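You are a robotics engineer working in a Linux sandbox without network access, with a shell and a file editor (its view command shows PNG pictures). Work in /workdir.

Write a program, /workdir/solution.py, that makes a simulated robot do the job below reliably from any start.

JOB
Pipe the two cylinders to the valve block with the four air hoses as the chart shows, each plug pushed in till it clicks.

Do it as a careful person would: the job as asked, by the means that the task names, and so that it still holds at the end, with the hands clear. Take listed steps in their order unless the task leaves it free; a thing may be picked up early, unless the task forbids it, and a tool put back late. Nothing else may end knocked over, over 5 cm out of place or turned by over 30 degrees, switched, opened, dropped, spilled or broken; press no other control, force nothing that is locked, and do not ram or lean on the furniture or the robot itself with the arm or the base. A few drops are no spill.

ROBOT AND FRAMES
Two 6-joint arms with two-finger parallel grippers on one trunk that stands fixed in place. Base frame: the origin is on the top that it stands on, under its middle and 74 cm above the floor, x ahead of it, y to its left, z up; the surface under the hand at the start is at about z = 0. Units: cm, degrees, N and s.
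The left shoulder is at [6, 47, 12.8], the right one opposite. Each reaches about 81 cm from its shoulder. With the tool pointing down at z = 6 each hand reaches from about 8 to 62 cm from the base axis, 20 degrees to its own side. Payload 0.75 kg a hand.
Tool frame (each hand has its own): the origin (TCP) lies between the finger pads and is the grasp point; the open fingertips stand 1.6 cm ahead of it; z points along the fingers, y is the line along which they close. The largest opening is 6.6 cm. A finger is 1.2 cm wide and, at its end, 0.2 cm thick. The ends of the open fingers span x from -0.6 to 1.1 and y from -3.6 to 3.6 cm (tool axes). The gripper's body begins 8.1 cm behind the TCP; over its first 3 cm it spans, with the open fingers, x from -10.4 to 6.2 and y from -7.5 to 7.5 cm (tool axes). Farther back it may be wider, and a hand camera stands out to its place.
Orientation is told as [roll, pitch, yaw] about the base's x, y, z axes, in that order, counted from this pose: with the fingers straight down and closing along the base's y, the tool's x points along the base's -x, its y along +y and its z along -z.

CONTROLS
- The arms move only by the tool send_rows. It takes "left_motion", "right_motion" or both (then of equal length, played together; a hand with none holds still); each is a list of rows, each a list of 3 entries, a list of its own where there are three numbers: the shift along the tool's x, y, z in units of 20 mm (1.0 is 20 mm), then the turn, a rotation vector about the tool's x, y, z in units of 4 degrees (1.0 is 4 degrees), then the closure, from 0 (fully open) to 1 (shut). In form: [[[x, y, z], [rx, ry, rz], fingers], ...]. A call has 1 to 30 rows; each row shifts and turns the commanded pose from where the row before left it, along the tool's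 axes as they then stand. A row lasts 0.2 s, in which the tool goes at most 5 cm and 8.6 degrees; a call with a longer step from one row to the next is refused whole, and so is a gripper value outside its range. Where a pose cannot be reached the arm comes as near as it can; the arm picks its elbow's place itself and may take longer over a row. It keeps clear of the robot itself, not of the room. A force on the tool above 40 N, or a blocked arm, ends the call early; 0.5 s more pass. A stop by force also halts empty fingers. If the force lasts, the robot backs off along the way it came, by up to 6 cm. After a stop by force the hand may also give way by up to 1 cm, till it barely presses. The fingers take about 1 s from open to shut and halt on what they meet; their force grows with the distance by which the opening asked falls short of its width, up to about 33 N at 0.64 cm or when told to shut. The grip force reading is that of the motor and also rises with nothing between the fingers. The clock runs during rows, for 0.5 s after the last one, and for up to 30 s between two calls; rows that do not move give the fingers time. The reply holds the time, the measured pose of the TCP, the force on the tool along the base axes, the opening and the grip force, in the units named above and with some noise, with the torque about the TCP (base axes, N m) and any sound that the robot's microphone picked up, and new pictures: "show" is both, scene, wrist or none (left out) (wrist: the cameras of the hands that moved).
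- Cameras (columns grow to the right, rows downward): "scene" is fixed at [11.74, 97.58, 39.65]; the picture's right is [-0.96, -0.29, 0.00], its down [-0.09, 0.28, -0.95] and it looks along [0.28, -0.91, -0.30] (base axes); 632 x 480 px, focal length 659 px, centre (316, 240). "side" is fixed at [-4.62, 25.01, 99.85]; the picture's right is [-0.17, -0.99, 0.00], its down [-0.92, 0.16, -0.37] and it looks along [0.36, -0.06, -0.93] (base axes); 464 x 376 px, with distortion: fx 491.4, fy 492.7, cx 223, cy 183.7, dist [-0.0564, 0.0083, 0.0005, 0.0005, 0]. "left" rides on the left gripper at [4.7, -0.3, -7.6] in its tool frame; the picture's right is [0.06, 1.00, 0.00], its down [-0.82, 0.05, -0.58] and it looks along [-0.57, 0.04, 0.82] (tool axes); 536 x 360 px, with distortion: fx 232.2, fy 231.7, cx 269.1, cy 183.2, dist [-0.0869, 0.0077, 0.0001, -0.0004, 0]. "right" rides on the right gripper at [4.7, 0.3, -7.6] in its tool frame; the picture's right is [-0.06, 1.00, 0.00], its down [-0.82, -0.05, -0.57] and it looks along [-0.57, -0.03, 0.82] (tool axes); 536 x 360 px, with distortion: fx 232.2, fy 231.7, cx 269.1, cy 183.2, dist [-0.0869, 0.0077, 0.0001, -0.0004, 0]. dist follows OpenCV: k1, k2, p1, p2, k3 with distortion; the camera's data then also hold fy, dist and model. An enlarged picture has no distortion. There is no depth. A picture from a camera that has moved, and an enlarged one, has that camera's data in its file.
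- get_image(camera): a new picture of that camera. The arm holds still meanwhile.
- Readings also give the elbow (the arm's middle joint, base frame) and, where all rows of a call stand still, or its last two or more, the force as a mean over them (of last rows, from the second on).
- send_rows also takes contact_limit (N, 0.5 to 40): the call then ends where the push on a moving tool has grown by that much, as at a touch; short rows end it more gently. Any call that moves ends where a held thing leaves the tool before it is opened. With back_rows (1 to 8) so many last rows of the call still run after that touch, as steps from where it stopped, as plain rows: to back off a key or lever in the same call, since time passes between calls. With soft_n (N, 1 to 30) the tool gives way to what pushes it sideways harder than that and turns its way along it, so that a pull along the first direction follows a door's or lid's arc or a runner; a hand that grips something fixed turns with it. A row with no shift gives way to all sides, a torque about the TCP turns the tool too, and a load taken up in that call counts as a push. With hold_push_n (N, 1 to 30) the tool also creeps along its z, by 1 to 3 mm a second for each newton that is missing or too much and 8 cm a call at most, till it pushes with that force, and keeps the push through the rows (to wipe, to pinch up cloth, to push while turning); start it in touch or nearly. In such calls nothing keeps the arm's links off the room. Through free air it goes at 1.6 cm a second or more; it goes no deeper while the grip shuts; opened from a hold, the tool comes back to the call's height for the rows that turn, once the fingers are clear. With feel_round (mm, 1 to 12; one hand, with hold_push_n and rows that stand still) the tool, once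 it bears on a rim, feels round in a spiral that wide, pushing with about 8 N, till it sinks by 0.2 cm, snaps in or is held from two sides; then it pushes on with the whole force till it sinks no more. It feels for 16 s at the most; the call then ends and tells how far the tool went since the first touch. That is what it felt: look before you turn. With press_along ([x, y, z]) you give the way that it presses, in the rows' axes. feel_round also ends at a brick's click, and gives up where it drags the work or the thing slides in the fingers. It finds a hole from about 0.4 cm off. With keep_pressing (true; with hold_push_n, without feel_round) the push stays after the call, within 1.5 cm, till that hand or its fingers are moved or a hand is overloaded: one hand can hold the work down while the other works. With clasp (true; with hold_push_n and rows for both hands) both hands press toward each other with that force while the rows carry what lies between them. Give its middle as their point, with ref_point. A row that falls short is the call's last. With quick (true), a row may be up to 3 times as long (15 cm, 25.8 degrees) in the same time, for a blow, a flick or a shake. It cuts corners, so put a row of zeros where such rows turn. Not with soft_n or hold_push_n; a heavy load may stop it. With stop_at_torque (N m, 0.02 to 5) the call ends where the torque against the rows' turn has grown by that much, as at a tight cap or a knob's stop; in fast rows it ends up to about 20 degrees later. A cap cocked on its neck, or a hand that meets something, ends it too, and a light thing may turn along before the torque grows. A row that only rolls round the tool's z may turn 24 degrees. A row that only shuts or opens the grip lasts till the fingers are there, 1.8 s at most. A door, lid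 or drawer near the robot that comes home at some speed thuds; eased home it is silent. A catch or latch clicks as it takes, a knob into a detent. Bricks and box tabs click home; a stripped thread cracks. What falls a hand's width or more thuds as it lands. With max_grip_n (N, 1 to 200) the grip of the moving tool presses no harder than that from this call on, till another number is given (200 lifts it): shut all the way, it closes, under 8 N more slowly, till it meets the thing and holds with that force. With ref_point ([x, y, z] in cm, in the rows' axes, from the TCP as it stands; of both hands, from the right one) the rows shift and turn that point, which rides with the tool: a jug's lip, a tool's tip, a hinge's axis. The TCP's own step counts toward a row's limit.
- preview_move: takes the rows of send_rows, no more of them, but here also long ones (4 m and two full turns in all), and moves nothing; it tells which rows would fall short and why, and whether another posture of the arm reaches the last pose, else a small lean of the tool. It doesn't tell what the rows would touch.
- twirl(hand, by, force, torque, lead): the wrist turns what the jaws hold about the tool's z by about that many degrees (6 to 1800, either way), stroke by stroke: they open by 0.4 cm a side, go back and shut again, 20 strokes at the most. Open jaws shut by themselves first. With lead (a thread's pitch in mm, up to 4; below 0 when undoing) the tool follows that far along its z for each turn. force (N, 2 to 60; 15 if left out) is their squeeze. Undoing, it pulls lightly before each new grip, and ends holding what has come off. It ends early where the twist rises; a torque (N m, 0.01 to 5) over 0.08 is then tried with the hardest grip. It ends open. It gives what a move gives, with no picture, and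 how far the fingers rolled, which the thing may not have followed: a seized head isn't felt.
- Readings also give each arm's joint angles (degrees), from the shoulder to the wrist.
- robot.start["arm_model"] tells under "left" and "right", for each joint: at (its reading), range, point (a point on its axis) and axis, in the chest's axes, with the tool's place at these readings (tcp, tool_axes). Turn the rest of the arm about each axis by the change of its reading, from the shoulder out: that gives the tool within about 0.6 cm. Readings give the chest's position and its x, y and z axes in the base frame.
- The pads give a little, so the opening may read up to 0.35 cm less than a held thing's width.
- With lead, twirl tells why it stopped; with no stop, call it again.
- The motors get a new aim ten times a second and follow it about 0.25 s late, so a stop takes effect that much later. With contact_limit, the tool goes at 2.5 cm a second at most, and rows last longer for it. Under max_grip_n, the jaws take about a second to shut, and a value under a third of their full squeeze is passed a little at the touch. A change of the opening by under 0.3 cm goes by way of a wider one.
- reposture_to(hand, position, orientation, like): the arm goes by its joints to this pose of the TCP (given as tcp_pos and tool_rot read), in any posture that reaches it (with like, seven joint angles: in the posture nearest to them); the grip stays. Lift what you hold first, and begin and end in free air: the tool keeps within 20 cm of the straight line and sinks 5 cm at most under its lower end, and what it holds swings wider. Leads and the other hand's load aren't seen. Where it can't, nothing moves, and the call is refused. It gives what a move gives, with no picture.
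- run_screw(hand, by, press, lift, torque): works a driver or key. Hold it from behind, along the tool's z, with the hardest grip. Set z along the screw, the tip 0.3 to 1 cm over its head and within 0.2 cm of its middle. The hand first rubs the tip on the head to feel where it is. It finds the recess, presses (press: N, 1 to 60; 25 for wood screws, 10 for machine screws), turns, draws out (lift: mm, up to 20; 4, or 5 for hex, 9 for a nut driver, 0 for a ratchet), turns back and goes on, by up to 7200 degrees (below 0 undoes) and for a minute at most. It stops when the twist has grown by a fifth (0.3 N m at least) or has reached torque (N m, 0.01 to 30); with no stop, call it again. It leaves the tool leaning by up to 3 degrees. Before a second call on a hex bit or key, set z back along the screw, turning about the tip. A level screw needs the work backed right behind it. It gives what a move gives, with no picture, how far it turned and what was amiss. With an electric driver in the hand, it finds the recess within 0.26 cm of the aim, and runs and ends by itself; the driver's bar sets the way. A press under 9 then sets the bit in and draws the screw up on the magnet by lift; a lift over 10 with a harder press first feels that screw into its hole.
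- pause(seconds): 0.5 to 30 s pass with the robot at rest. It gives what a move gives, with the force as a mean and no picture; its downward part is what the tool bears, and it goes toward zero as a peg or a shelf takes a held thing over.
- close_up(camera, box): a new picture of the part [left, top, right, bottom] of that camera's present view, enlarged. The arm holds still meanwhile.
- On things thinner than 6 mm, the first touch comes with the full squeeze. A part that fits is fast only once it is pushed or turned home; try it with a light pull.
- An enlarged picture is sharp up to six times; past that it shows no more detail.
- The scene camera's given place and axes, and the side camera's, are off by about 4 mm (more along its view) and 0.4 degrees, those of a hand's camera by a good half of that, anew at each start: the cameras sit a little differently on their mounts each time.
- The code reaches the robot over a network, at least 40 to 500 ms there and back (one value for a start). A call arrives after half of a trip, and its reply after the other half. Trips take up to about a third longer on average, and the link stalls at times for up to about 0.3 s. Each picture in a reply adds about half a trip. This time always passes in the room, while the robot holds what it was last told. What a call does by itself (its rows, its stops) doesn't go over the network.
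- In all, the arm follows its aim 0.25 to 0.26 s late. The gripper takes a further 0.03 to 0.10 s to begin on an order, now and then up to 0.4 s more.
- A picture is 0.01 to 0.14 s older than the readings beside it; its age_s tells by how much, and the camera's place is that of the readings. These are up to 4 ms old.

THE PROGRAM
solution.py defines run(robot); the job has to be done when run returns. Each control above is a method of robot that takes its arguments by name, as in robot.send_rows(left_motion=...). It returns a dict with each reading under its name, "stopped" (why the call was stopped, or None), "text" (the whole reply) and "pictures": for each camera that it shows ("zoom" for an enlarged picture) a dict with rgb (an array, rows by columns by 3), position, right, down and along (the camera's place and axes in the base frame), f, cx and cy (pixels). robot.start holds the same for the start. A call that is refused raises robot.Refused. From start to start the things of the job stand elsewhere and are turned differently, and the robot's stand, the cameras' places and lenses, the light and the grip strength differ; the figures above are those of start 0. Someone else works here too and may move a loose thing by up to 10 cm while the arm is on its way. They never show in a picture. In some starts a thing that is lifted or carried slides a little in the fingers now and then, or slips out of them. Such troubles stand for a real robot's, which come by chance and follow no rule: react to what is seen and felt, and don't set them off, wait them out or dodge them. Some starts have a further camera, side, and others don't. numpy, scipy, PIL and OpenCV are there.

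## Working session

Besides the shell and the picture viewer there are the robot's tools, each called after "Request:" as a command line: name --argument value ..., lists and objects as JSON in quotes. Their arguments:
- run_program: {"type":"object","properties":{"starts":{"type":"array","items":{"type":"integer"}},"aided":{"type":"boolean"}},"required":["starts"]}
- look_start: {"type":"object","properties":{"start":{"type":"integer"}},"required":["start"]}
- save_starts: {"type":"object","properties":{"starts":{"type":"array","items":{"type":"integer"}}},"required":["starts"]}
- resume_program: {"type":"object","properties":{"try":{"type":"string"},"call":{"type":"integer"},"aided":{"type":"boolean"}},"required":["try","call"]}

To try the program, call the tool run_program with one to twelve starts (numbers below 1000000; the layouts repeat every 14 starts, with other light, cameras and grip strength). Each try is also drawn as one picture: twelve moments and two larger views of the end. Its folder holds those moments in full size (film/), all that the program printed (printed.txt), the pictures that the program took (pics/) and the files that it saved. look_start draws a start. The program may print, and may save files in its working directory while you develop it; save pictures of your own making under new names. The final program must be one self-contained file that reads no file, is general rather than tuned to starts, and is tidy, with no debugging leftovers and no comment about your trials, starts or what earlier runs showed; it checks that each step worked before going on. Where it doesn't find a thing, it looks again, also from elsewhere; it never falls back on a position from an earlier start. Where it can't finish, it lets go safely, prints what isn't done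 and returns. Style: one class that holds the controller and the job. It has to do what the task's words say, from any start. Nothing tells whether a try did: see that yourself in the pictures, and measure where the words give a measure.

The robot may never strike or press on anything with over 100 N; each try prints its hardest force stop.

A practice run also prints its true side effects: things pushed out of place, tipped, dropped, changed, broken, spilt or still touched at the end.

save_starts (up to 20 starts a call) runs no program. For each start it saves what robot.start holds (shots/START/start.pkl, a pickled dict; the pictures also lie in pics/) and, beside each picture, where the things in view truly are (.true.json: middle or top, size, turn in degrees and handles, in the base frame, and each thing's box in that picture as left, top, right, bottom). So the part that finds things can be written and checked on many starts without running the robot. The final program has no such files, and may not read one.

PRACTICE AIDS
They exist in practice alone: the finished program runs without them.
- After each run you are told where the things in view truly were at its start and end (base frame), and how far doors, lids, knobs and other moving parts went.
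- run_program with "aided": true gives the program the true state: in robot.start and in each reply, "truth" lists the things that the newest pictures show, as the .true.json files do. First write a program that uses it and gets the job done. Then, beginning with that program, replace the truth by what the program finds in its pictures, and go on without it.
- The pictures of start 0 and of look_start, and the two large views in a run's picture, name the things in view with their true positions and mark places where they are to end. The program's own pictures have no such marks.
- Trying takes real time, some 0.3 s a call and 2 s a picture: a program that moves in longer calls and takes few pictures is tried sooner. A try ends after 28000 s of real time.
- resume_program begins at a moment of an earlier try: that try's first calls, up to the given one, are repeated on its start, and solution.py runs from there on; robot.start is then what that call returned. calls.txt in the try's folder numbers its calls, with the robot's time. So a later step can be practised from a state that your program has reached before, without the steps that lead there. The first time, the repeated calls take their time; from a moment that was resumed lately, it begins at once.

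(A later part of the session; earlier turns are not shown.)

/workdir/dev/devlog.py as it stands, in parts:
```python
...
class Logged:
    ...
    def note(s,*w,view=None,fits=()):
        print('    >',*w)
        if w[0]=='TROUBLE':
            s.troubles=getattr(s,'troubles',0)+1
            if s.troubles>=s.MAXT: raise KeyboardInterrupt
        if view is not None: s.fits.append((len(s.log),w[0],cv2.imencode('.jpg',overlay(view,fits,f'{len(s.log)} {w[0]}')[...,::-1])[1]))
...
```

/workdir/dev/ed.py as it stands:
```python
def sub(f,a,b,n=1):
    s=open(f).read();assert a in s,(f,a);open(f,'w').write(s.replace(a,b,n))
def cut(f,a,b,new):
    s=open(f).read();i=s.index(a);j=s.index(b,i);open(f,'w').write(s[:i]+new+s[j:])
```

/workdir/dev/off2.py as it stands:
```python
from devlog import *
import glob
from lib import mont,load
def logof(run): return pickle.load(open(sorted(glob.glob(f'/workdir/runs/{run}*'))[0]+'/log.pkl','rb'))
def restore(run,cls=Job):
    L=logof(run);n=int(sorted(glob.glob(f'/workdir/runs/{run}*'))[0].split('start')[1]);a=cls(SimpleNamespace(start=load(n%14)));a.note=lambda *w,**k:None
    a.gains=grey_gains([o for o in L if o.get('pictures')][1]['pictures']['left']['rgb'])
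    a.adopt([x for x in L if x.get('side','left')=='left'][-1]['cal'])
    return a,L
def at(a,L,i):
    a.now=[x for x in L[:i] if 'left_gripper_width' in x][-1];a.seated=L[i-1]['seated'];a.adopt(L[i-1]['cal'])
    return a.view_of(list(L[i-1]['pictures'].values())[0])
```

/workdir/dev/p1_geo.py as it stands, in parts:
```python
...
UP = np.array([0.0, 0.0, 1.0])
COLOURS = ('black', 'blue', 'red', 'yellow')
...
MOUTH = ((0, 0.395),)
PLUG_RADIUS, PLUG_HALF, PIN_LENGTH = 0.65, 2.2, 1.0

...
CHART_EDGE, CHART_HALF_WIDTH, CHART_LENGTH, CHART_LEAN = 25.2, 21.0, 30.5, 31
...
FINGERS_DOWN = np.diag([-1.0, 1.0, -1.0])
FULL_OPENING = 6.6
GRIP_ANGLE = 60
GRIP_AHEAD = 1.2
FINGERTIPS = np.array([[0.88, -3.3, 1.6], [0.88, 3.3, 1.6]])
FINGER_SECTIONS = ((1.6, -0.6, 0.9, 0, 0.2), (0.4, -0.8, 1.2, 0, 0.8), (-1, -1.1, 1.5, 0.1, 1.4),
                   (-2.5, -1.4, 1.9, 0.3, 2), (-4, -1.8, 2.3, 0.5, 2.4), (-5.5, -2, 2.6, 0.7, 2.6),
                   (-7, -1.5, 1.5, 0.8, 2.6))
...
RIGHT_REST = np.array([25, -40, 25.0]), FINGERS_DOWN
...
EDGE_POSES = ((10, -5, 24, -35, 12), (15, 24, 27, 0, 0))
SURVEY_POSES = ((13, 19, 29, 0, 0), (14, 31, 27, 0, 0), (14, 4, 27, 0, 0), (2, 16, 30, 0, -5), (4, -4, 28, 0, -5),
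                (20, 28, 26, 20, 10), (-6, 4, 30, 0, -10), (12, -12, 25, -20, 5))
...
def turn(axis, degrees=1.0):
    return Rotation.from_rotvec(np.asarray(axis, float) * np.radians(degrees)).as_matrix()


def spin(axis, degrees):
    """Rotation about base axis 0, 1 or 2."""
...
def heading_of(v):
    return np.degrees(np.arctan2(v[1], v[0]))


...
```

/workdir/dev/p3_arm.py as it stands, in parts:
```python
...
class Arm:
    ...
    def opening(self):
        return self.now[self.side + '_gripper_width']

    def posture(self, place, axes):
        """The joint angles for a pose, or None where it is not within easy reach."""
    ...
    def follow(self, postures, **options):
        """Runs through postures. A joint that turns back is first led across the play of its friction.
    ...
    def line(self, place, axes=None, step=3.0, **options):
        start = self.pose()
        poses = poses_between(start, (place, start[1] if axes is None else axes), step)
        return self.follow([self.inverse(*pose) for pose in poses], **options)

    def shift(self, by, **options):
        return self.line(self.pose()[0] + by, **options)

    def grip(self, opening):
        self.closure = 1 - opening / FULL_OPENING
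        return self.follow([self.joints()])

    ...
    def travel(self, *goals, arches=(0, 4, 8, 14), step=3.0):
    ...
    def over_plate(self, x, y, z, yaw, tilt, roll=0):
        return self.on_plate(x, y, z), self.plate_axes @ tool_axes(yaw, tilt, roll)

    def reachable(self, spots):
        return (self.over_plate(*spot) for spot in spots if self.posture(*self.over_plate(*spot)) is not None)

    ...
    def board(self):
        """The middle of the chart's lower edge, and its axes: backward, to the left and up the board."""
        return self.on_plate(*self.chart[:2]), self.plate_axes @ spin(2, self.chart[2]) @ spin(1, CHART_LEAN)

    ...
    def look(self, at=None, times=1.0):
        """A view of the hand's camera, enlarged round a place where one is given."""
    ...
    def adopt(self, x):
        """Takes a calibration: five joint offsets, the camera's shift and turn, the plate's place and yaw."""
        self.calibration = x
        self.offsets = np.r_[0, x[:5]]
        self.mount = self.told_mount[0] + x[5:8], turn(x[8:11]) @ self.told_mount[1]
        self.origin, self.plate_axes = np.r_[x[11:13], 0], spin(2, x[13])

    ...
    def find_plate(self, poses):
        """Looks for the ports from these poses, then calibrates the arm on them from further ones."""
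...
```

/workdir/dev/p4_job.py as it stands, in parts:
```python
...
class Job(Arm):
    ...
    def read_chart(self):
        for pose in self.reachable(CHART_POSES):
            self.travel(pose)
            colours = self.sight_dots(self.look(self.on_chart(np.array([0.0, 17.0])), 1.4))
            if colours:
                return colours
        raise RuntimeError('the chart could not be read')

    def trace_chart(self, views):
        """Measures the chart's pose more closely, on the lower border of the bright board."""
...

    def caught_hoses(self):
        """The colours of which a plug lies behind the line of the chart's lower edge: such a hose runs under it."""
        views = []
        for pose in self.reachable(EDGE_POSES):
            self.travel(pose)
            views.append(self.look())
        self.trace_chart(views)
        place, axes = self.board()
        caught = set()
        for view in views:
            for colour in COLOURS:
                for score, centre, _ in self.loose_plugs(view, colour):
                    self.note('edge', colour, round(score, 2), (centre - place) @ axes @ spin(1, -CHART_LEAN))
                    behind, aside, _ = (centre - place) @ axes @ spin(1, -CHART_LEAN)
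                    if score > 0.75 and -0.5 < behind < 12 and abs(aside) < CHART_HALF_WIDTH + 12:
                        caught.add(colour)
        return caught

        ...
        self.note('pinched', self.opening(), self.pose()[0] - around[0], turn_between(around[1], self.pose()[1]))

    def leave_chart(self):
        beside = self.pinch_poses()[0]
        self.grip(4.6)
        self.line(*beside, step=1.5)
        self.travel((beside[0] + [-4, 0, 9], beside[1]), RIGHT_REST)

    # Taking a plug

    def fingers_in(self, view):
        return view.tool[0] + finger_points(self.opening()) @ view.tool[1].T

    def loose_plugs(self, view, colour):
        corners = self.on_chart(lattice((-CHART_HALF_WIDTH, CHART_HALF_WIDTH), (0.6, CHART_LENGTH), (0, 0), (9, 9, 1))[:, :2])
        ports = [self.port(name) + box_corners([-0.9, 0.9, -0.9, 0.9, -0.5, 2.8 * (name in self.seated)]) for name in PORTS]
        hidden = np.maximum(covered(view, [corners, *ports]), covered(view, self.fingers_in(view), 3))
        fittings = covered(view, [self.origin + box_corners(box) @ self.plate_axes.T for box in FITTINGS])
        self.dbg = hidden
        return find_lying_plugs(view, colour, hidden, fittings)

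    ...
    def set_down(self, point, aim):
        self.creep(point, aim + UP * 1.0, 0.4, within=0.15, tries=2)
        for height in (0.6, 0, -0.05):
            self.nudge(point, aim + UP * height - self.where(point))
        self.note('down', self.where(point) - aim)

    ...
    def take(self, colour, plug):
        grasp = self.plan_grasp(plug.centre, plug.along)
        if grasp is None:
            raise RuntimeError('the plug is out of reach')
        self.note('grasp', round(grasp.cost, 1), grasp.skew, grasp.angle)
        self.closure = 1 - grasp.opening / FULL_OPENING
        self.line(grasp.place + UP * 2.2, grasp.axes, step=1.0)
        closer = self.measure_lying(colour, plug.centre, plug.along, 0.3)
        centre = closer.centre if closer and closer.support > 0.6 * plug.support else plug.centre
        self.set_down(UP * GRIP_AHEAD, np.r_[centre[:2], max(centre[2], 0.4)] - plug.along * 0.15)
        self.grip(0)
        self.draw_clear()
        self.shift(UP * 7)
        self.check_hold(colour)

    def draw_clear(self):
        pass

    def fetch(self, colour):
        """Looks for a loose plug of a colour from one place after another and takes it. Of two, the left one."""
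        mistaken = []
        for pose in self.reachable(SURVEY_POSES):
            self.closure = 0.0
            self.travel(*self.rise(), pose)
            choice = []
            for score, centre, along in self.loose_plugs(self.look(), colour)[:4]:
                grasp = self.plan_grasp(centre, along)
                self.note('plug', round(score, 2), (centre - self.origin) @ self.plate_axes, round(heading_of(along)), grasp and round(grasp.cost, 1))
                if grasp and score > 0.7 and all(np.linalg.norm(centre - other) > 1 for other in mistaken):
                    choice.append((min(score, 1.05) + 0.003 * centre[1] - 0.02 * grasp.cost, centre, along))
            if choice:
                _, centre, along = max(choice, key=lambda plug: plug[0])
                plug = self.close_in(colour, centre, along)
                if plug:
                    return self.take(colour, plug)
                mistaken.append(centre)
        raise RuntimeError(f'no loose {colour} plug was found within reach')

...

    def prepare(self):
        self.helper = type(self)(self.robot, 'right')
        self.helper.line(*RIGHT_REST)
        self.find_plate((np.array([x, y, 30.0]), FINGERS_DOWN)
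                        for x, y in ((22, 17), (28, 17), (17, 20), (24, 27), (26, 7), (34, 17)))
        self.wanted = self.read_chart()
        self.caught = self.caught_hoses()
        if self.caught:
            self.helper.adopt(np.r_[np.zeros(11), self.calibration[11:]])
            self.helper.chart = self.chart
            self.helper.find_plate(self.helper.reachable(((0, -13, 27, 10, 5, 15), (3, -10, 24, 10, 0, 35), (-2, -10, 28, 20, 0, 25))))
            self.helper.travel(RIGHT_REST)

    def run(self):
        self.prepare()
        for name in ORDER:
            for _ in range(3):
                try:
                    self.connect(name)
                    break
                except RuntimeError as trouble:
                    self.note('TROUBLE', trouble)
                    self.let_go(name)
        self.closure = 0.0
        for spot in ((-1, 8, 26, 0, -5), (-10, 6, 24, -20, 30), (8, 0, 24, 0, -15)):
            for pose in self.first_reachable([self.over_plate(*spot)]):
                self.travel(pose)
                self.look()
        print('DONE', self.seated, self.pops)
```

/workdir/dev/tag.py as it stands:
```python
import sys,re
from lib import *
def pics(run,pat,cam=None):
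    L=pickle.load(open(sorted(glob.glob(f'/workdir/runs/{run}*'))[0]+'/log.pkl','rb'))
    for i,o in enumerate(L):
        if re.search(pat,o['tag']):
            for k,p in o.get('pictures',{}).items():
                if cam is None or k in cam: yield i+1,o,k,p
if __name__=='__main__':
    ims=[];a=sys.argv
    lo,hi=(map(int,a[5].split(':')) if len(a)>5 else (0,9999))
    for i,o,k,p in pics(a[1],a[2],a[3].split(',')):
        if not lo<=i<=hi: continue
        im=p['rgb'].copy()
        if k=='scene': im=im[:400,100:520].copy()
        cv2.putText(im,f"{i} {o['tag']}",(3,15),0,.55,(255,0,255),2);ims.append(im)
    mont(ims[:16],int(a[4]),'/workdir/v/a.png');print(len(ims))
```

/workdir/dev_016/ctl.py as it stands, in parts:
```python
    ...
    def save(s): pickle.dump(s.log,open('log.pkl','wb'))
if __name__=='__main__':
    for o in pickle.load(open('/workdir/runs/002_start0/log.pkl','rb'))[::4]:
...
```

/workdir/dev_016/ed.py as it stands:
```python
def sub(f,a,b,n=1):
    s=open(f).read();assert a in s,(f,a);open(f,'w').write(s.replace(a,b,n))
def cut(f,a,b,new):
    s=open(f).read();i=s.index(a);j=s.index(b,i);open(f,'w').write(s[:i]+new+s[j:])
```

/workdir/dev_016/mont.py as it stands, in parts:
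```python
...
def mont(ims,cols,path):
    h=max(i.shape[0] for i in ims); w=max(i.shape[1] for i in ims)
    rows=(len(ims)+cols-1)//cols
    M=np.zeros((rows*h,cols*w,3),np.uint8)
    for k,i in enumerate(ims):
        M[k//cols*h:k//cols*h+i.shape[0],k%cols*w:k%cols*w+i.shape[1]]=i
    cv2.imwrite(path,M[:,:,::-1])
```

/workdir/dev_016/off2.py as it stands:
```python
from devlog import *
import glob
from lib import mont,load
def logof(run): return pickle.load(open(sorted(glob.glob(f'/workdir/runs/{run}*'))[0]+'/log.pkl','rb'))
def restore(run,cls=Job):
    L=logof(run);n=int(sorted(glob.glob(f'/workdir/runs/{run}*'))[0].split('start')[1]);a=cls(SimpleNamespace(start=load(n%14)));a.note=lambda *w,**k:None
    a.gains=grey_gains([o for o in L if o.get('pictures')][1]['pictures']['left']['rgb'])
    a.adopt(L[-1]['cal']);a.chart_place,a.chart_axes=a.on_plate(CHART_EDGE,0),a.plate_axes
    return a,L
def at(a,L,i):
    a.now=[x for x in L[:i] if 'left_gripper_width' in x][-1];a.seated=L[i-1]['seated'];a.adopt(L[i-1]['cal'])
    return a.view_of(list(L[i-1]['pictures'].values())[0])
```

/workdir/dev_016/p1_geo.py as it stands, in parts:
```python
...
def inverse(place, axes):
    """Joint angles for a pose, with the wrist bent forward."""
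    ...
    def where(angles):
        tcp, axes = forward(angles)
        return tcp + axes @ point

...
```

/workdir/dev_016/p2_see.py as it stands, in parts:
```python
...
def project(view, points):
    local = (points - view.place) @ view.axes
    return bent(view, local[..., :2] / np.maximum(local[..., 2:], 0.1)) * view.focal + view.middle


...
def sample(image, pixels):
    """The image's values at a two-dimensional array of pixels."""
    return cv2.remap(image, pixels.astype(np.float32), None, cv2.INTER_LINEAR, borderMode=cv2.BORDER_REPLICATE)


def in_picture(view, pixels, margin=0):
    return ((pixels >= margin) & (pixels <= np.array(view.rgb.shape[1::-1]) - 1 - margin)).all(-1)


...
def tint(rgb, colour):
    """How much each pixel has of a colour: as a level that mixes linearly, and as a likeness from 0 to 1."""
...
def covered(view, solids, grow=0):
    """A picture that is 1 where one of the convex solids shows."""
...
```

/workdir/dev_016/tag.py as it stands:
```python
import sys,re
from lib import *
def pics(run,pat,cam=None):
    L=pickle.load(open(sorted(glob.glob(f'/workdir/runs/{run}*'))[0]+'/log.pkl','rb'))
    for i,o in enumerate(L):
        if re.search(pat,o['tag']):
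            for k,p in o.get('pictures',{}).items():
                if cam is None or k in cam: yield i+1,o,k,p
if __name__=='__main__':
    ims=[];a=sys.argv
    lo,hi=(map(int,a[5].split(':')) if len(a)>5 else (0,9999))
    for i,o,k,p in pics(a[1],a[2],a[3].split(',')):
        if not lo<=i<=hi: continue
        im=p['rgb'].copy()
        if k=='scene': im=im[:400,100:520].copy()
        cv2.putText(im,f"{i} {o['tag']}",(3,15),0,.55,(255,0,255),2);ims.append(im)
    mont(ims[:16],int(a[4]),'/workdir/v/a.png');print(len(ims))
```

View /workdir/v/a.png

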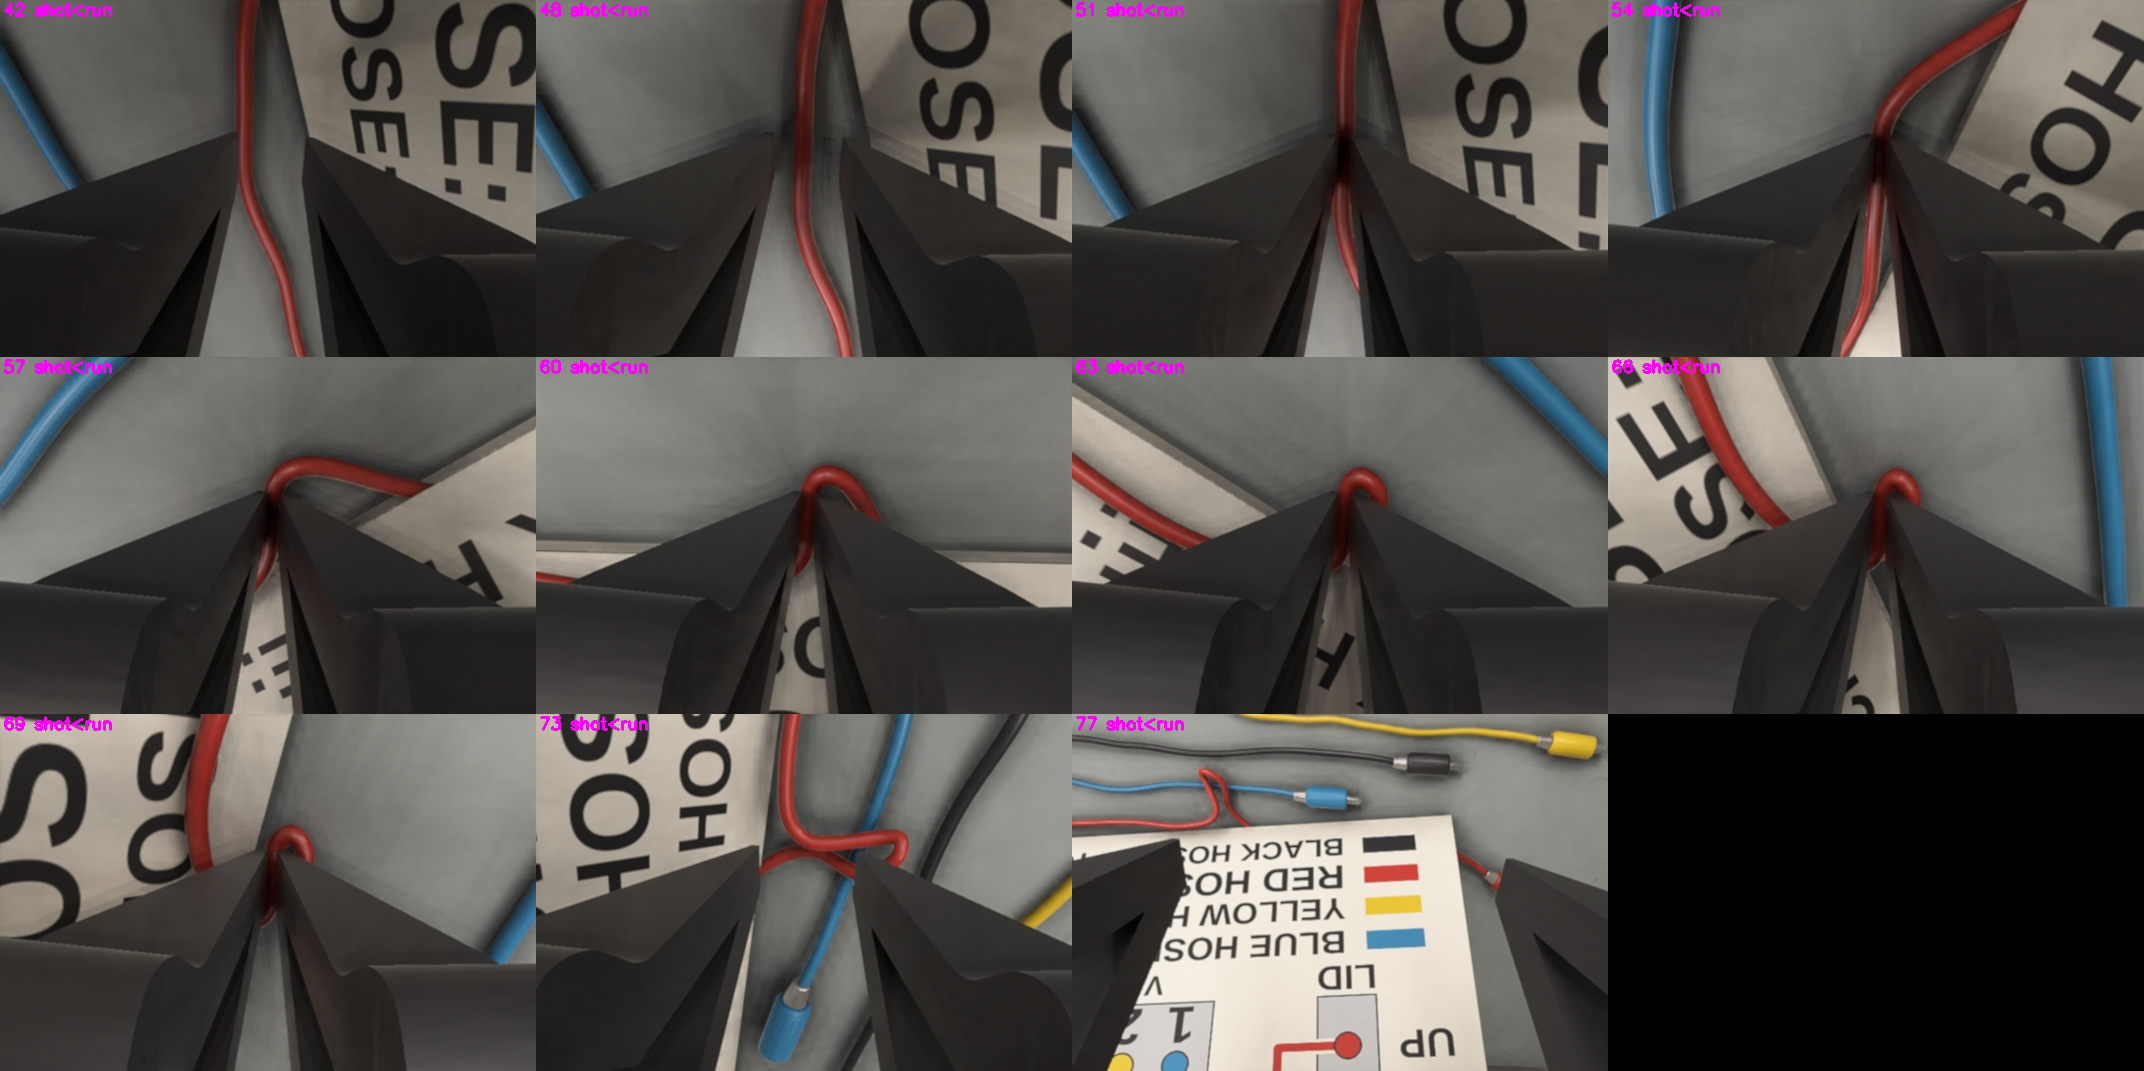

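```bash
cd /workdir/dev; cat > strip.py <<'E'
from off2 import *
def strip(run,idx,tr=True):
    a,L=restore(run);ims=[]
    for i in idx:
        v=at(a,L,i);a.chart=L[i-1]['chart']
        if tr:
            for _ in range(3): a.trace_chart([v])
        p,R=a.board();R=R@spin(1,-CHART_LEAN)
        X_,Y=np.meshgrid(np.arange(5,-9,-.05),np.arange(32,-30,-.05),indexing='ij')
        P=p+np.stack([X_,Y,np.full_like(Y,.35)],-1)@R.T
        im=np.clip((np.maximum(sample(v.rgb,project(v,P)),0)/255)**.7*255,0,255).astype(np.uint8)
        for y in range(-20,21,2): cv2.line(im,(int((32-y)*20),90 if y%10 else 70),(int((32-y)*20),100),(0,255,0),1)
        cv2.putText(im,f'{run} {i} {a.chart}',(3,15),0,.5,(255,0,255),2);ims.append(im)
    return ims
if __name__=='__main__':
    mont(strip(sys.argv[1],list(map(int,sys.argv[2:]))),1,'/workdir/v/a.png')
E
grep -n "PIC caught" ../runs/024_start0/printed.txt; python strip.py 024 21 75
```

```text
27:19 PIC caught_hoses<prepare ('yellow', array([ 13.5, -14.8,   0.6]), 90)  
29:21 PIC caught_hoses<prepare ('yellow', array([15.9, 27. ,  0.6]), 90)  
```

View /workdir/v/a.png

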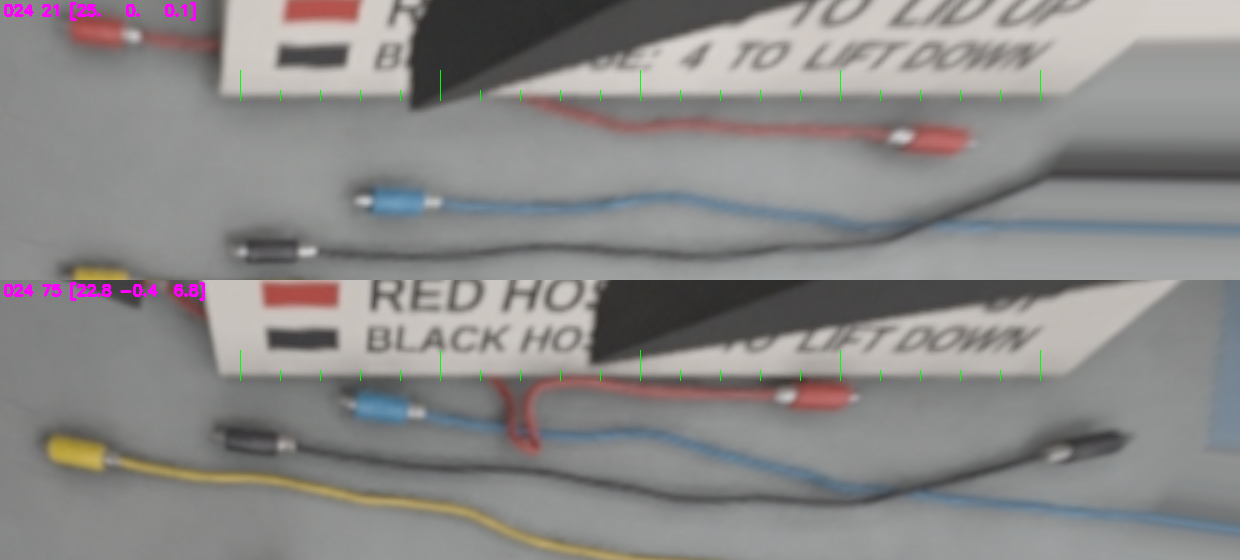

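```bash
cd /workdir/dev; cp -r ../dev ../dev_024; python - <<'E'
from ed import *
f='p4_job.py'
cut(f,"    def caught_hoses(self):","    # Taking a plug",'''    def chart_floor(self):
        """The middle of the chart's lower edge, and level axes: backward, to the left and up."""
        place, axes = self.board()
        return place, axes @ spin(1, -CHART_LEAN)

    def caught_hoses(self):
        """Colour and side of each plug that lies behind the line of the chart's lower edge: its hose may run under it."""
        views = []
        for pose in self.reachable(EDGE_POSES):
            self.travel(pose)
            views.append(self.look())
        self.trace_chart(views)
        place, axes = self.chart_floor()
        caught = set()
        for view in views:
            for colour in COLOURS:
                for score, centre, _ in self.loose_plugs(view, colour):
                    behind, aside, _ = (centre - place) @ axes
                    if score > 0.75 and -0.5 < behind < 12 and abs(aside) < CHART_HALF_WIDTH + 12:
                        self.note('edge', colour, round(score, 2), behind, aside)
                        caught.add((colour, np.sign(aside)))
        return sorted(caught)

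    def find_catch(self, view, colour, side, cell=0.08):
        """Where a hose goes in under the board toward one side, and where the fingers can take it, both as
        (backward, to the left) from the middle of the lower edge. None if it lies free."""
        place, axes = self.chart_floor()
        back, aside = np.meshgrid(np.arange(-4, -0.05, cell), side * np.arange(-24, 24, cell))
        pixels = project(view, place + np.dstack([back, aside, np.full_like(back, HOSE_RADIUS)]) @ axes.T)
        hose = (sample(tint(view.rgb, colour)[1], pixels) > 0.45) & in_picture(view, pixels)
        hose = ndimage.binary_opening(hose & (sample(covered(view, self.fingers_in(view), 3), pixels) < 0.5))
        self.dbg = sample(view.rgb, pixels), hose
        touching = hose & (back > -0.45)
        if not touching.any():
            return None
        outmost = np.unravel_index(np.where(touching, side * aside, -99).argmax(), hose.shape)
        labels = ndimage.label(ndimage.binary_dilation(hose, iterations=2))[0]
        hose &= labels == labels[outmost]
        spots = np.c_[back[hose], aside[hose]]
        entry = np.array([0, aside[outmost] - side * HOSE_RADIUS])
        band = spots[abs(spots[:, 0] + 1.2) < 0.2]
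        if not len(band) or (side * spots[:, 1]).max() > min(side * entry[1] + 3, CHART_HALF_WIDTH + 0.5):
            return None
        gaps = np.linalg.norm(band - entry, axis=1)
        return entry, band[gaps < gaps.min() + 1.2].mean(0)

    def peel(self, entry, spot, side, home):
        """One stroke that draws a few centimetres of hose out from under the board. The light chart would follow a
        plain pull, so the hose is wound on the fingers, which bear against the board meanwhile."""
        def pose(floor, back, aside, height, heading):
            axes = floor[1] @ spin(1, -WINDING_TILT) @ spin(2, heading) @ FINGERS_DOWN
            return floor[0] + floor[1] @ [back, aside, height] - axes @ FINGER_END, axes

        def rolled(*keys):
            """Postures through key poses, with the last joint turning on past half a turn."""
            poses = [pose(*key) for key in keys]
            postures = [self.inverse(*poses[0])]
            for a, b, first, last in zip(poses, poses[1:], keys, keys[1:]):
                for t in np.linspace(0, 1, int(abs(last[4] - first[4]) / 7.5) + 2)[1:]:
                    axes = pose(*last[:4], first[4] + (last[4] - first[4]) * t)[1]
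                    tip = (a[0] + a[1] @ FINGER_END) * (1 - t) + (b[0] + b[1] @ FINGER_END) * t
                    postures.append(self.inverse(tip - axes @ FINGER_END, axes))
            return postures[1:]

        now = self.chart_floor()
        heading = heading_of(spot - entry)
        heading, sweep = max(((start, 164 - side * self.inverse(*pose(now, *spot, 0, start))[5])
                              for start in (heading, heading + 180)), key=lambda way: way[1] * (way[1] < 330))
        gain = max(0, sweep * 0.016 - np.linalg.norm(spot - entry) * 0.6)
        self.note('peel', entry, spot, round(heading), round(sweep), round(gain, 1))
        self.closure = 1 - 1.7 / FULL_OPENING
        self.travel(pose(now, spot[0] - 2, spot[1], 9, heading))
        self.line(*pose(now, *spot, 1.6, heading), step=1.5)
        self.look(self.where(UP * 1.2), 2.2)
        self.set_down(FINGER_END, now[0] + now[1] @ [*spot, 0.12])
        self.grip(0)
        self.look(self.where(UP * 1.2), 2.2)
        if self.opening() > 0.1:
            aside, wound = entry[1] + side * gain, heading + side * sweep
            square = wound - side * (180 + side * wound % 180 if side * wound % 180 < 140 else side * wound % 180)
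            keys = ((now, *spot, 0.2, heading), (home, -1.0, aside - side * 0.8, 0.2, wound))
            self.follow(rolled(*keys), stop_at_torque=0.6)
            self.look(self.where(UP * 1.2), 2.2)
            self.follow(rolled(keys[1], (home, -1.2 - sweep * 0.013, aside, 0.5, square)))
            self.look(self.where(UP * 1.2), 2.2)
        self.grip(2)
        self.shift(UP * 6 - now[1][:, 0])

    def free_hose(self, colour, side):
        home = self.chart_floor()
        aside = side * 10
        for _ in range(12):
            self.closure = 0.0
            self.travel(next(self.reachable((self.chart[0] - back, aside + left, 21, yaw, tilt)
                                            for back, left, yaw, tilt in CATCH_POSES)))
            view = self.look()
            for _ in range(2):
                self.trace_chart([view])
            catch = self.find_catch(view, colour, side)
            if catch is None:
                return
            aside = catch[0][1]
            self.peel(*catch, side, home)

''')
cut(f,"    def prepare(self):","    def run(self):",'''    def prepare(self):
        type(self)(self.robot, 'right').line(*RIGHT_REST)
        self.find_plate((np.array([x, y, 30.0]), FINGERS_DOWN)
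                        for x, y in ((22, 17), (28, 17), (17, 20), (24, 27), (26, 7), (34, 17)))
        self.wanted = self.read_chart()
        for colour, side in self.caught_hoses():
            self.free_hose(colour, side)

''')
sub(f,"        self.draw_clear()\n","")
cut(f,"    def draw_clear(self):","    def fetch(self","")
g='p1_geo.py'
sub(g,"PLUG_RADIUS, PLUG_HALF, PIN_LENGTH = 0.65, 2.2, 1.0","PLUG_RADIUS, PLUG_HALF, HOSE_RADIUS = 0.65, 2.2, 0.3")
sub(g,"GRIP_AHEAD = 1.2\n","GRIP_AHEAD = 1.2\nWINDING_TILT = 20\nFINGER_END = np.array([0.15, 0, 1.6])\n")
sub(g,"SURVEY_POSES =","CATCH_POSES = ((6, 0, 0, 0), (9, 0, 0, 8), (9, 4, -35, 15), (12, 7, -40, 25), (14, 10, -40, 35))\nSURVEY_POSES =")
E
grep -n PIN_LENGTH p*.py
cat > exp1.py <<'E'
from devlog import *
class E(X):
    def run(s):
        s.prepare()
        s.closure=0;s.travel(s.over_plate(13,10,27,0,0));s.look()
E
python - <<'E'
from off2 import *
ims=[]
for run,i in (('024',21),('024',75),('023_start11',21),('022',21)):
    a,L=restore(run);i=i if L[i-1].get('pictures') else i-2
    v=at(a,L,i);a.chart=L[i-1]['chart']
    for _ in range(3): a.trace_chart([v])
    for c in COLOURS:
        print(run,i,c,a.find_catch(v,c,1),a.find_catch(v,c,-1))
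for row in (18.3,23.3,28.3):
    a.adopt(np.r_[np.zeros(11),row,15,0]);a.chart=np.array([25.2,0,0]);now=a.chart_floor()
    for y in (-20,-10.5,5,10,20):
        R=now[1]@spin(1,-20)@spin(2,180)@FINGERS_DOWN
        print(row,y,[k for k,(b,l,yaw,t) in enumerate(CATCH_POSES) if a.posture(*a.over_plate(25.2-b,y+l,21,yaw,t)) is not None],a.inverse(now[0]+[-1,y,0]-R@FINGER_END,R),a.posture(now[0]+[-1,y,0]-R@FINGER_END,R) is not None)
E
```

```text
024 21 black None None
024 21 blue None None
024 21 red (array([0.  , 5.06]), array([-1.12,  2.28])) None
024 21 yellow None None
024 75 black (array([ 0.  , 20.26]), array([-1.2 , 15.17])) None
024 75 blue None None
024 75 red (array([0.  , 7.22]), array([-1.19,  6.07])) (array([  0.  , -10.42]), array([-1.19, -9.5 ]))
024 75 yellow None None
023_start11 21 black None None
023_start11 21 blue None None
023_start11 21 red None None
023_start11 21 yellow None None
022 21 black (array([ 0. , 19.3]), array([-1.18, 18.02])) (array([ 0.  , 16.22]), array([-1.2 , 16.97]))
022 21 blue None None
022 21 red None None
022 21 yellow None None
18.3 -20 [2, 3, 4] [  60.87   63.72   27.28  -17.69   79.46 -117.33] True
18.3 -10.5 [0, 1, 2, 3, 4] [  55.71   39.97   73.08  -19.7    56.96 -114.92] True
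18.3 5 [0, 1, 2, 3, 4] [  42.97   20.48  107.84  -21.83   38.83 -121.47] True
18.3 10 [0, 1, 2, 3, 4] [  37.2    15.76  115.63  -21.51   34.34 -126.48] True
18.3 20 [0, 1, 2, 3, 4] [  22.49    8.49  126.95  -16.77   26.97 -143.71] True
23.3 -20 [3, 4] [  56.84   71.64   11.89  -16.69   85.42 -123.44] False
23.3 -10.5 [1, 2, 3, 4] [  51.36   46.29   61.19  -17.8    60.93 -121.53] True
23.3 5 [0, 1, 2, 3, 4] [  38.47   26.21   98.    -18.76   41.43 -128.97] True
23.3 10 [0, 1, 2, 3, 4] [  32.92   21.77  105.65  -18.01   36.96 -134.12] True
23.3 20 [0, 1, 2, 3, 4] [  19.45   15.26  116.44  -13.16   30.01 -150.2 ] True
28.3 -20 [3, 4] [  53.14   71.94   11.89  -15.97   84.1  -126.9 ] False
28.3 -10.5 [2, 3, 4] [  47.47   55.29   43.86  -15.8    67.81 -128.21] True
28.3 5 [0, 1, 2, 3, 4] [  34.71   32.7    86.45  -15.9    45.31 -135.62] True
28.3 10 [0, 1, 2, 3, 4] [  29.44   28.35   94.24  -14.91   40.79 -140.66] True
28.3 20 [0, 1, 2, 3, 4] [  17.11   22.23  104.88  -10.33   34.15 -155.29] True
```

```bash
cd /workdir/dev; python - <<'E'
from ed import *
f='p4_job.py'
sub(f,"""            axes = floor[1] @ spin(1, -WINDING_TILT) @ spin(2, heading) @ FINGERS_DOWN
""","""            axes = floor[1] @ lean @ spin(2, heading) @ FINGERS_DOWN
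""")
sub(f,"""        now = self.chart_floor()
        heading = heading_of(spot - entry)
""","""        now = self.chart_floor()
        for sideways in range(0, -31, -5):
            lean = turn([sideways, -WINDING_TILT, 0])
            if all(self.posture(*pose(now, 0, entry[1] + side * 4, height, 0)) is not None for height in (0, 6)):
                break
        heading = heading_of(spot - entry)
""")
sub(f,"self.travel(pose(now, spot[0] - 2, spot[1], 9, heading))","self.travel(pose(now, spot[0] - 2, spot[1], 6, heading))")
E
python - <<'E'
from off2 import *
a,L=restore('024')
for row in (23.3,28.3):
    a.adopt(np.r_[np.zeros(11),row,15,0]);a.chart=np.array([25.2,0,0]);now=a.chart_floor()
    for y in (-24,-20,-16,-12):
        for sw in range(0,-31,-5):
            R=now[1]@turn([sw,-20,0])@FINGERS_DOWN
            if all(a.posture(now[0]+[0,y,h]-R@FINGER_END,R) is not None for h in (0,6)): print(row,y,sw,R[:,2],a.inverse(now[0]+[-1,y,0]-R@FINGER_END,R));break
E
```

```text
23.3 -24 -25 [ 0.33 -0.41 -0.85] [53.76 58.83 40.55 -1.71 48.63 54.52]
23.3 -20 -15 [ 0.34 -0.25 -0.91] [53.56 56.19 43.3  -8.35 56.72 56.68]
23.3 -16 -5 [ 0.34 -0.09 -0.94] [ 53.4   54.67  45.03 -14.29  64.79  57.75]
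23.3 -12 0 [ 0.34  0.   -0.94] [ 52.09  49.56  54.73 -17.44  64.18  58.15]
28.3 -20 -30 [ 0.33 -0.49 -0.81] [46.29 55.91 47.97  9.01 40.83 41.34]
28.3 -16 -15 [ 0.34 -0.25 -0.91] [47.22 56.56 42.57 -5.23 56.34 49.18]
28.3 -12 -5 [ 0.34 -0.09 -0.94] [ 47.03  55.09  44.21 -12.35  63.73  50.85]
```

Request:
run_program --starts '[0]' --aided true

```text
start 0: the program crashed; ended at 125 s after 65 calls; force stops 0; side effects: al red hose is still touched; picture: runs/025_start0/film.png
truly, at the start (base frame, cm): blue air hose middle [42.6, 6.4, 0.3]; blue hose plug middle [43.2, 27.4, 0.6], turned 179.0 degrees; blue hose plug middle [42.2, -14.5, 0.6], turned 0.0 degrees; yellow air hose middle [38.0, 21.1, 0.3]; yellow hose plug middle [39.2, 42.0, 0.6], turned -4.0 degrees; yellow hose plug middle [36.8, 0.2, 0.6], turned 177.0 degrees; red air hose middle [48.9, 21.5, 0.4]; red hose plug middle [51.7, 42.2, 0.7], turned -12.0 degrees; red hose plug middle [46.3, 0.8, 0.6], turned 175.0 degrees; black air hose middle [41.3, 12.7, 0.5]; black hose plug middle [40.7, 33.6, 0.6], turned -180.0 degrees; black hose plug middle [45.4, -7.7, 0.6], turned 19.0 degrees; air line chart middle [58.2, 15.1, 13.3], turned -90.0 degrees; plug-in relay middle [31.8, -22.8, 2.0], turned -90.0 degrees; red fuse middle [25.8, -22.8, 1.9], turned -90.0 degrees; terminal plug middle [19.8, -26.0, 1.7], turned -90.0 degrees
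truly, at the end (base frame, cm): blue air hose middle [42.2, 6.6, 0.3]; blue hose plug middle [42.9, 27.5, 0.7], turned -9.0 degrees; blue hose plug middle [42.3, -14.4, 0.7], turned 179.0 degrees; yellow air hose middle [38.0, 21.1, 0.3]; yellow hose plug middle [39.2, 42.0, 0.6], turned -4.0 degrees; yellow hose plug middle [36.8, 0.2, 0.6], turned 177.0 degrees; red air hose middle [45.8, 25.1, 0.6]; red hose plug middle [51.4, 43.7, 0.7], turned -14.0 degrees; red hose plug middle [42.9, 7.3, 0.7], turned 10.0 degrees; black air hose middle [41.2, 12.7, 0.4]; black hose plug middle [40.2, 33.6, 0.7], turned 1.0 degrees; black hose plug middle [44.9, -7.8, 0.7], turned -159.0 degrees; air line chart middle [55.9, 16.7, 13.3], turned -90.0 degrees; power converter middle [25.8, -37.2, 1.8], turned -90.0 degrees; plug-in relay middle [31.8, -37.2, 2.0], turned -90.0 degrees; logic card middle [25.8, -32.4, 2.3], turned -90.0 degrees
3, -1.3, 1.4] w 1.66   
56 peel<free_hose 116.1 [18.78  8.19  7.38] F [0.6, -0.2, 1.7] w 1.66   
57 peel<free_hose 117.7 [20.75  8.33  3.17] F [-3.3, 3.1, 0.4] w 1.66   
58 PIC peel<free_hose ('blue', array([19.7, 12.5,  0.7]), 90) [([56.0, 16.8, 13.3], -90.0)] 
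59 creep<set_down 119.3 [20.96  8.19  2.93] F [-3.4, 1.4, 0.2] w 1.66   
60 set_down<peel 120.3 [21.16  8.21  2.26] F [-4.4, 3.4, 0.8] w 1.66   
61 set_down<peel 121.3 [21.04  8.18  1.69] F [0.2, 0.4, 2.3] w 1.66   
62 set_down<peel 122.4 [21.03  8.18  1.67] F [-0.8, 1.6, 4.7] w 1.68   
    > down [ 0.12 -0.05  0.08]
63 peel<free_hose 123.6 [20.87  7.95  1.58] F [-0.7, -0.3, 4.9] w 0.37   
64 PIC peel<free_hose ('blue', array([19.6, 12.5,  0.7]), 90) [([55.9, 16.7, 13.3], -90.0)] 
Traceback (most recent call last):
  File "solution.py", line 3, in run
    def run(robot): E(robot).go()
                    ~~~~~~~~~~~^^
  File "/workdir/dev/devlog.py", line 37, in go
    try: s.run()
         ~~~~~^^
  File "/workdir/dev/exp1.py", line 4, in run
    s.prepare()
    ~~~~~~~~~^^
  File "/workdir/dev/p4_job.py", line 472, in prepare
    self.free_hose(colour, side)
    ~~~~~~~~~~~~~~^^^^^^^^^^^^^^
  File "/workdir/dev/p4_job.py", line 170, in free_hose
    self.peel(*catch, side, home)
    ~~~~~~~~~^^^^^^^^^^^^^^^^^^^^
  File "/workdir/dev/p4_job.py", line 149, in peel
    self.follow(rolled(*keys), stop_at_torque=0.6)
    ~~~~~~~~~~~^^^^^^^^^^^^^^^^^^^^^^^^^^^^^^^^^^^
  File "/workdir/dev/p3_arm.py", line 128, in follow
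    reply = self.send(aims, **options)
  File "/workdir/dev/p3_arm.py", line 112, in send
    reply = self.call('send_rows', **{self.side + '_motion': rows[first:first + 30]}, **options)
  File "/workdir/dev/devlog.py", line 24, in call
    o=super().call(name,**k);o=dict(o);o['tag']='<'.join(st[:2]);o['call']=name;o['args']=k;o['cal']=s.calibration;o['seated']=dict(s.seated);o['chart']=s.chart;o['side']=s.side;s.log.append(o)
  File "/workdir/dev/p3_arm.py", line 70, in call
    reply = getattr(self.robot, name)(**arguments)
Refused: row 1 steps farther than a row can; nothing moved
```

```bash
cd /workdir/dev; sed -n '/edge/,$p' ../runs/025_start0/printed.txt | cut -c1-200 | head -70; python tag.py 025 'peel|^free' zoom,left 4
```

```text
    > edge red 1.2 3.346664442949589 27.141006934325866
22 free_hose<prepare 42.4 [18.73  9.93 20.94] F [-4.3, 2.1, -2.4] w 6.62   
23 PIC free_hose<prepare ('blue', array([19.9, 12.4,  0.6]), 90)  
    > traced [25.05 -0.2   0.1 ] 13.1
    > traced [25.05 -0.2   0.1 ] 13.1
    > peel [0.  5.3] [-1.12  2.48] -112 222 1.7
24 peel<free_hose 48.5 [21.8   2.06  7.72] F [1.2, 0.2, 2.4] w 1.65   
25 peel<free_hose 50.2 [23.31  2.18  3.03] F [-1.8, 2.4, 1.5] w 1.65   
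26 PIC peel<free_hose ('blue', array([19.9, 12.4,  0.6]), 90)  
27 set_down<peel 51.7 [23.33  2.15  2.07] F [-5.0, 3.2, 1.0] w 1.65   
28 set_down<peel 52.7 [23.34  2.16  1.81] F [-9.5, 6.8, 7.1] w 1.71   
29 set_down<peel 53.8 [23.35  2.15  1.8 ] F [-9.7, 7.9, 10.7] w 1.71   
    > down [-0.    0.03  0.18]
30 peel<free_hose 55.0 [23.63  1.99  1.79] F [-4.7, 3.2, 7.5] w 0.0   
31 PIC peel<free_hose ('blue', array([19.9, 12.4,  0.6]), 90)  
32 peel<free_hose 57.1 [24.06  1.84  2.09] F [-0.3, 1.9, 6.6] w 1.88   
33 peel<free_hose 58.6 [22.89  1.99  7.13] F [-0.1, 1.5, -3.2] w 2.02   
34 free_hose<prepare 63.4 [19.08  5.29 20.95] F [0.8, 0.0, -2.9] w 6.62   
35 PIC free_hose<prepare ('blue', array([19.9, 12.4,  0.6]), 90)  
    > traced [25.3  -0.25  0.4 ] 13.0
    > traced [25.3  -0.25  0.4 ] 13.0
    > peel [0.   5.38] [-1.17  3.54] -123 234 2.4
36 peel<free_hose 70.0 [21.48  3.18  8.09] F [0.8, 0.1, 1.7] w 1.76   
37 peel<free_hose 71.6 [23.39  3.25  2.86] F [-3.5, 3.5, 0.5] w 1.76   
38 PIC peel<free_hose ('blue', array([19.9, 12.4,  0.6]), 90)  
39 creep<set_down 73.2 [23.57  3.08  3.07] F [-4.5, 1.9, 0.1] w 1.76   
40 set_down<peel 74.2 [23.52  3.11  2.3 ] F [-2.8, 2.6, 0.8] w 1.76   
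41 set_down<peel 75.3 [23.61  3.08  1.81] F [-4.4, 3.0, 4.4] w 1.75   
42 set_down<peel 76.3 [23.61  3.08  1.81] F [-2.5, 2.0, 6.6] w 1.75   
    > down [ 0.11 -0.05  0.2 ]
43 peel<free_hose 77.6 [23.52  3.14  1.65] F [-1.8, 0.1, 5.0] w 0.28   
44 PIC peel<free_hose ('blue', array([19.9, 12.4,  0.6]), 90)  
45 peel<free_hose 85.0 [23.54  6.17  1.96] F [5.0, -5.0, 3.8] w 0.27   
46 peel<free_hose 86.2 [23.43  6.27  1.95] F [2.4, -3.4, 2.0] w 0.27   
47 PIC peel<free_hose ('blue', array([19.9, 12.4,  0.6]), 90) [([57.4, 16.0, 13.3], -90.0)] 
48 peel<free_hose 93.5 [21.13  7.91  1.67] F [4.4, -3.0, 1.2] w 0.27   
49 peel<free_hose 96.3 [20.46  8.36  1.71] F [5.4, -3.0, 0.7] w 0.28   
50 PIC peel<free_hose ('blue', array([19.5, 12.5,  0.7]), 90) [([56.1, 16.8, 13.3], -90.0)] 
51 peel<free_hose 98.0 [20.3   8.48  1.56] F [2.7, -1.7, -1.1] w 1.97   
52 peel<free_hose 99.5 [19.    8.66  6.95] F [-0.4, -0.2, -2.3] w 1.97   
53 free_hose<prepare 106.4 [19.27  5.39 21.19] F [-5.5, 4.3, -2.5] w 6.59   
54 PIC free_hose<prepare ('blue', array([19.7, 12.5,  0.7]), 90) [([56.0, 16.8, 13.3], -90.0)] 
    > traced [25.05 -0.2  -0.1 ] 7.9
    > traced [22.75  1.75 -0.1 ] 16.6
    > peel [0.   6.02] [-1.2   6.45] 160 313 4.2
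55 peel<free_hose 115.0 [18.77  8.14  7.42] F [1.3, -1.3, 1.4] w 1.66   
56 peel<free_hose 116.1 [18.78  8.19  7.38] F [0.6, -0.2, 1.7] w 1.66   
57 peel<free_hose 117.7 [20.75  8.33  3.17] F [-3.3, 3.1, 0.4] w 1.66   
58 PIC peel<free_hose ('blue', array([19.7, 12.5,  0.7]), 90) [([56.0, 16.8, 13.3], -90.0)] 
59 creep<set_down 119.3 [20.96  8.19  2.93] F [-3.4, 1.4, 0.2] w 1.66   
60 set_down<peel 120.3 [21.16  8.21  2.26] F [-4.4, 3.4, 0.8] w 1.66   
61 set_down<peel 121.3 [21.04  8.18  1.69] F [0.2, 0.4, 2.3] w 1.66   
62 set_down<peel 122.4 [21.03  8.18  1.67] F [-0.8, 1.6, 4.7] w 1.68   
    > down [ 0.12 -0.05  0.08]
63 peel<free_hose 123.6 [20.87  7.95  1.58] F [-0.7, -0.3, 4.9] w 0.37   
64 PIC peel<free_hose ('blue', array([19.6, 12.5,  0.7]), 90) [([55.9, 16.7, 13.3], -90.0)] 
Traceback (most recent call last):
  File "solution.py", line 3, in run
    def run(robot): E(robot).go()
                    ~~~~~~~~~~~^^
  File "/workdir/dev/devlog.py", line 37, in go
    try: s.run()
         ~~~~~^^
  File "/workdir/dev/exp1.py", line 4, in run
    s.prepare()
    ~~~~~~~~~^^
11
```

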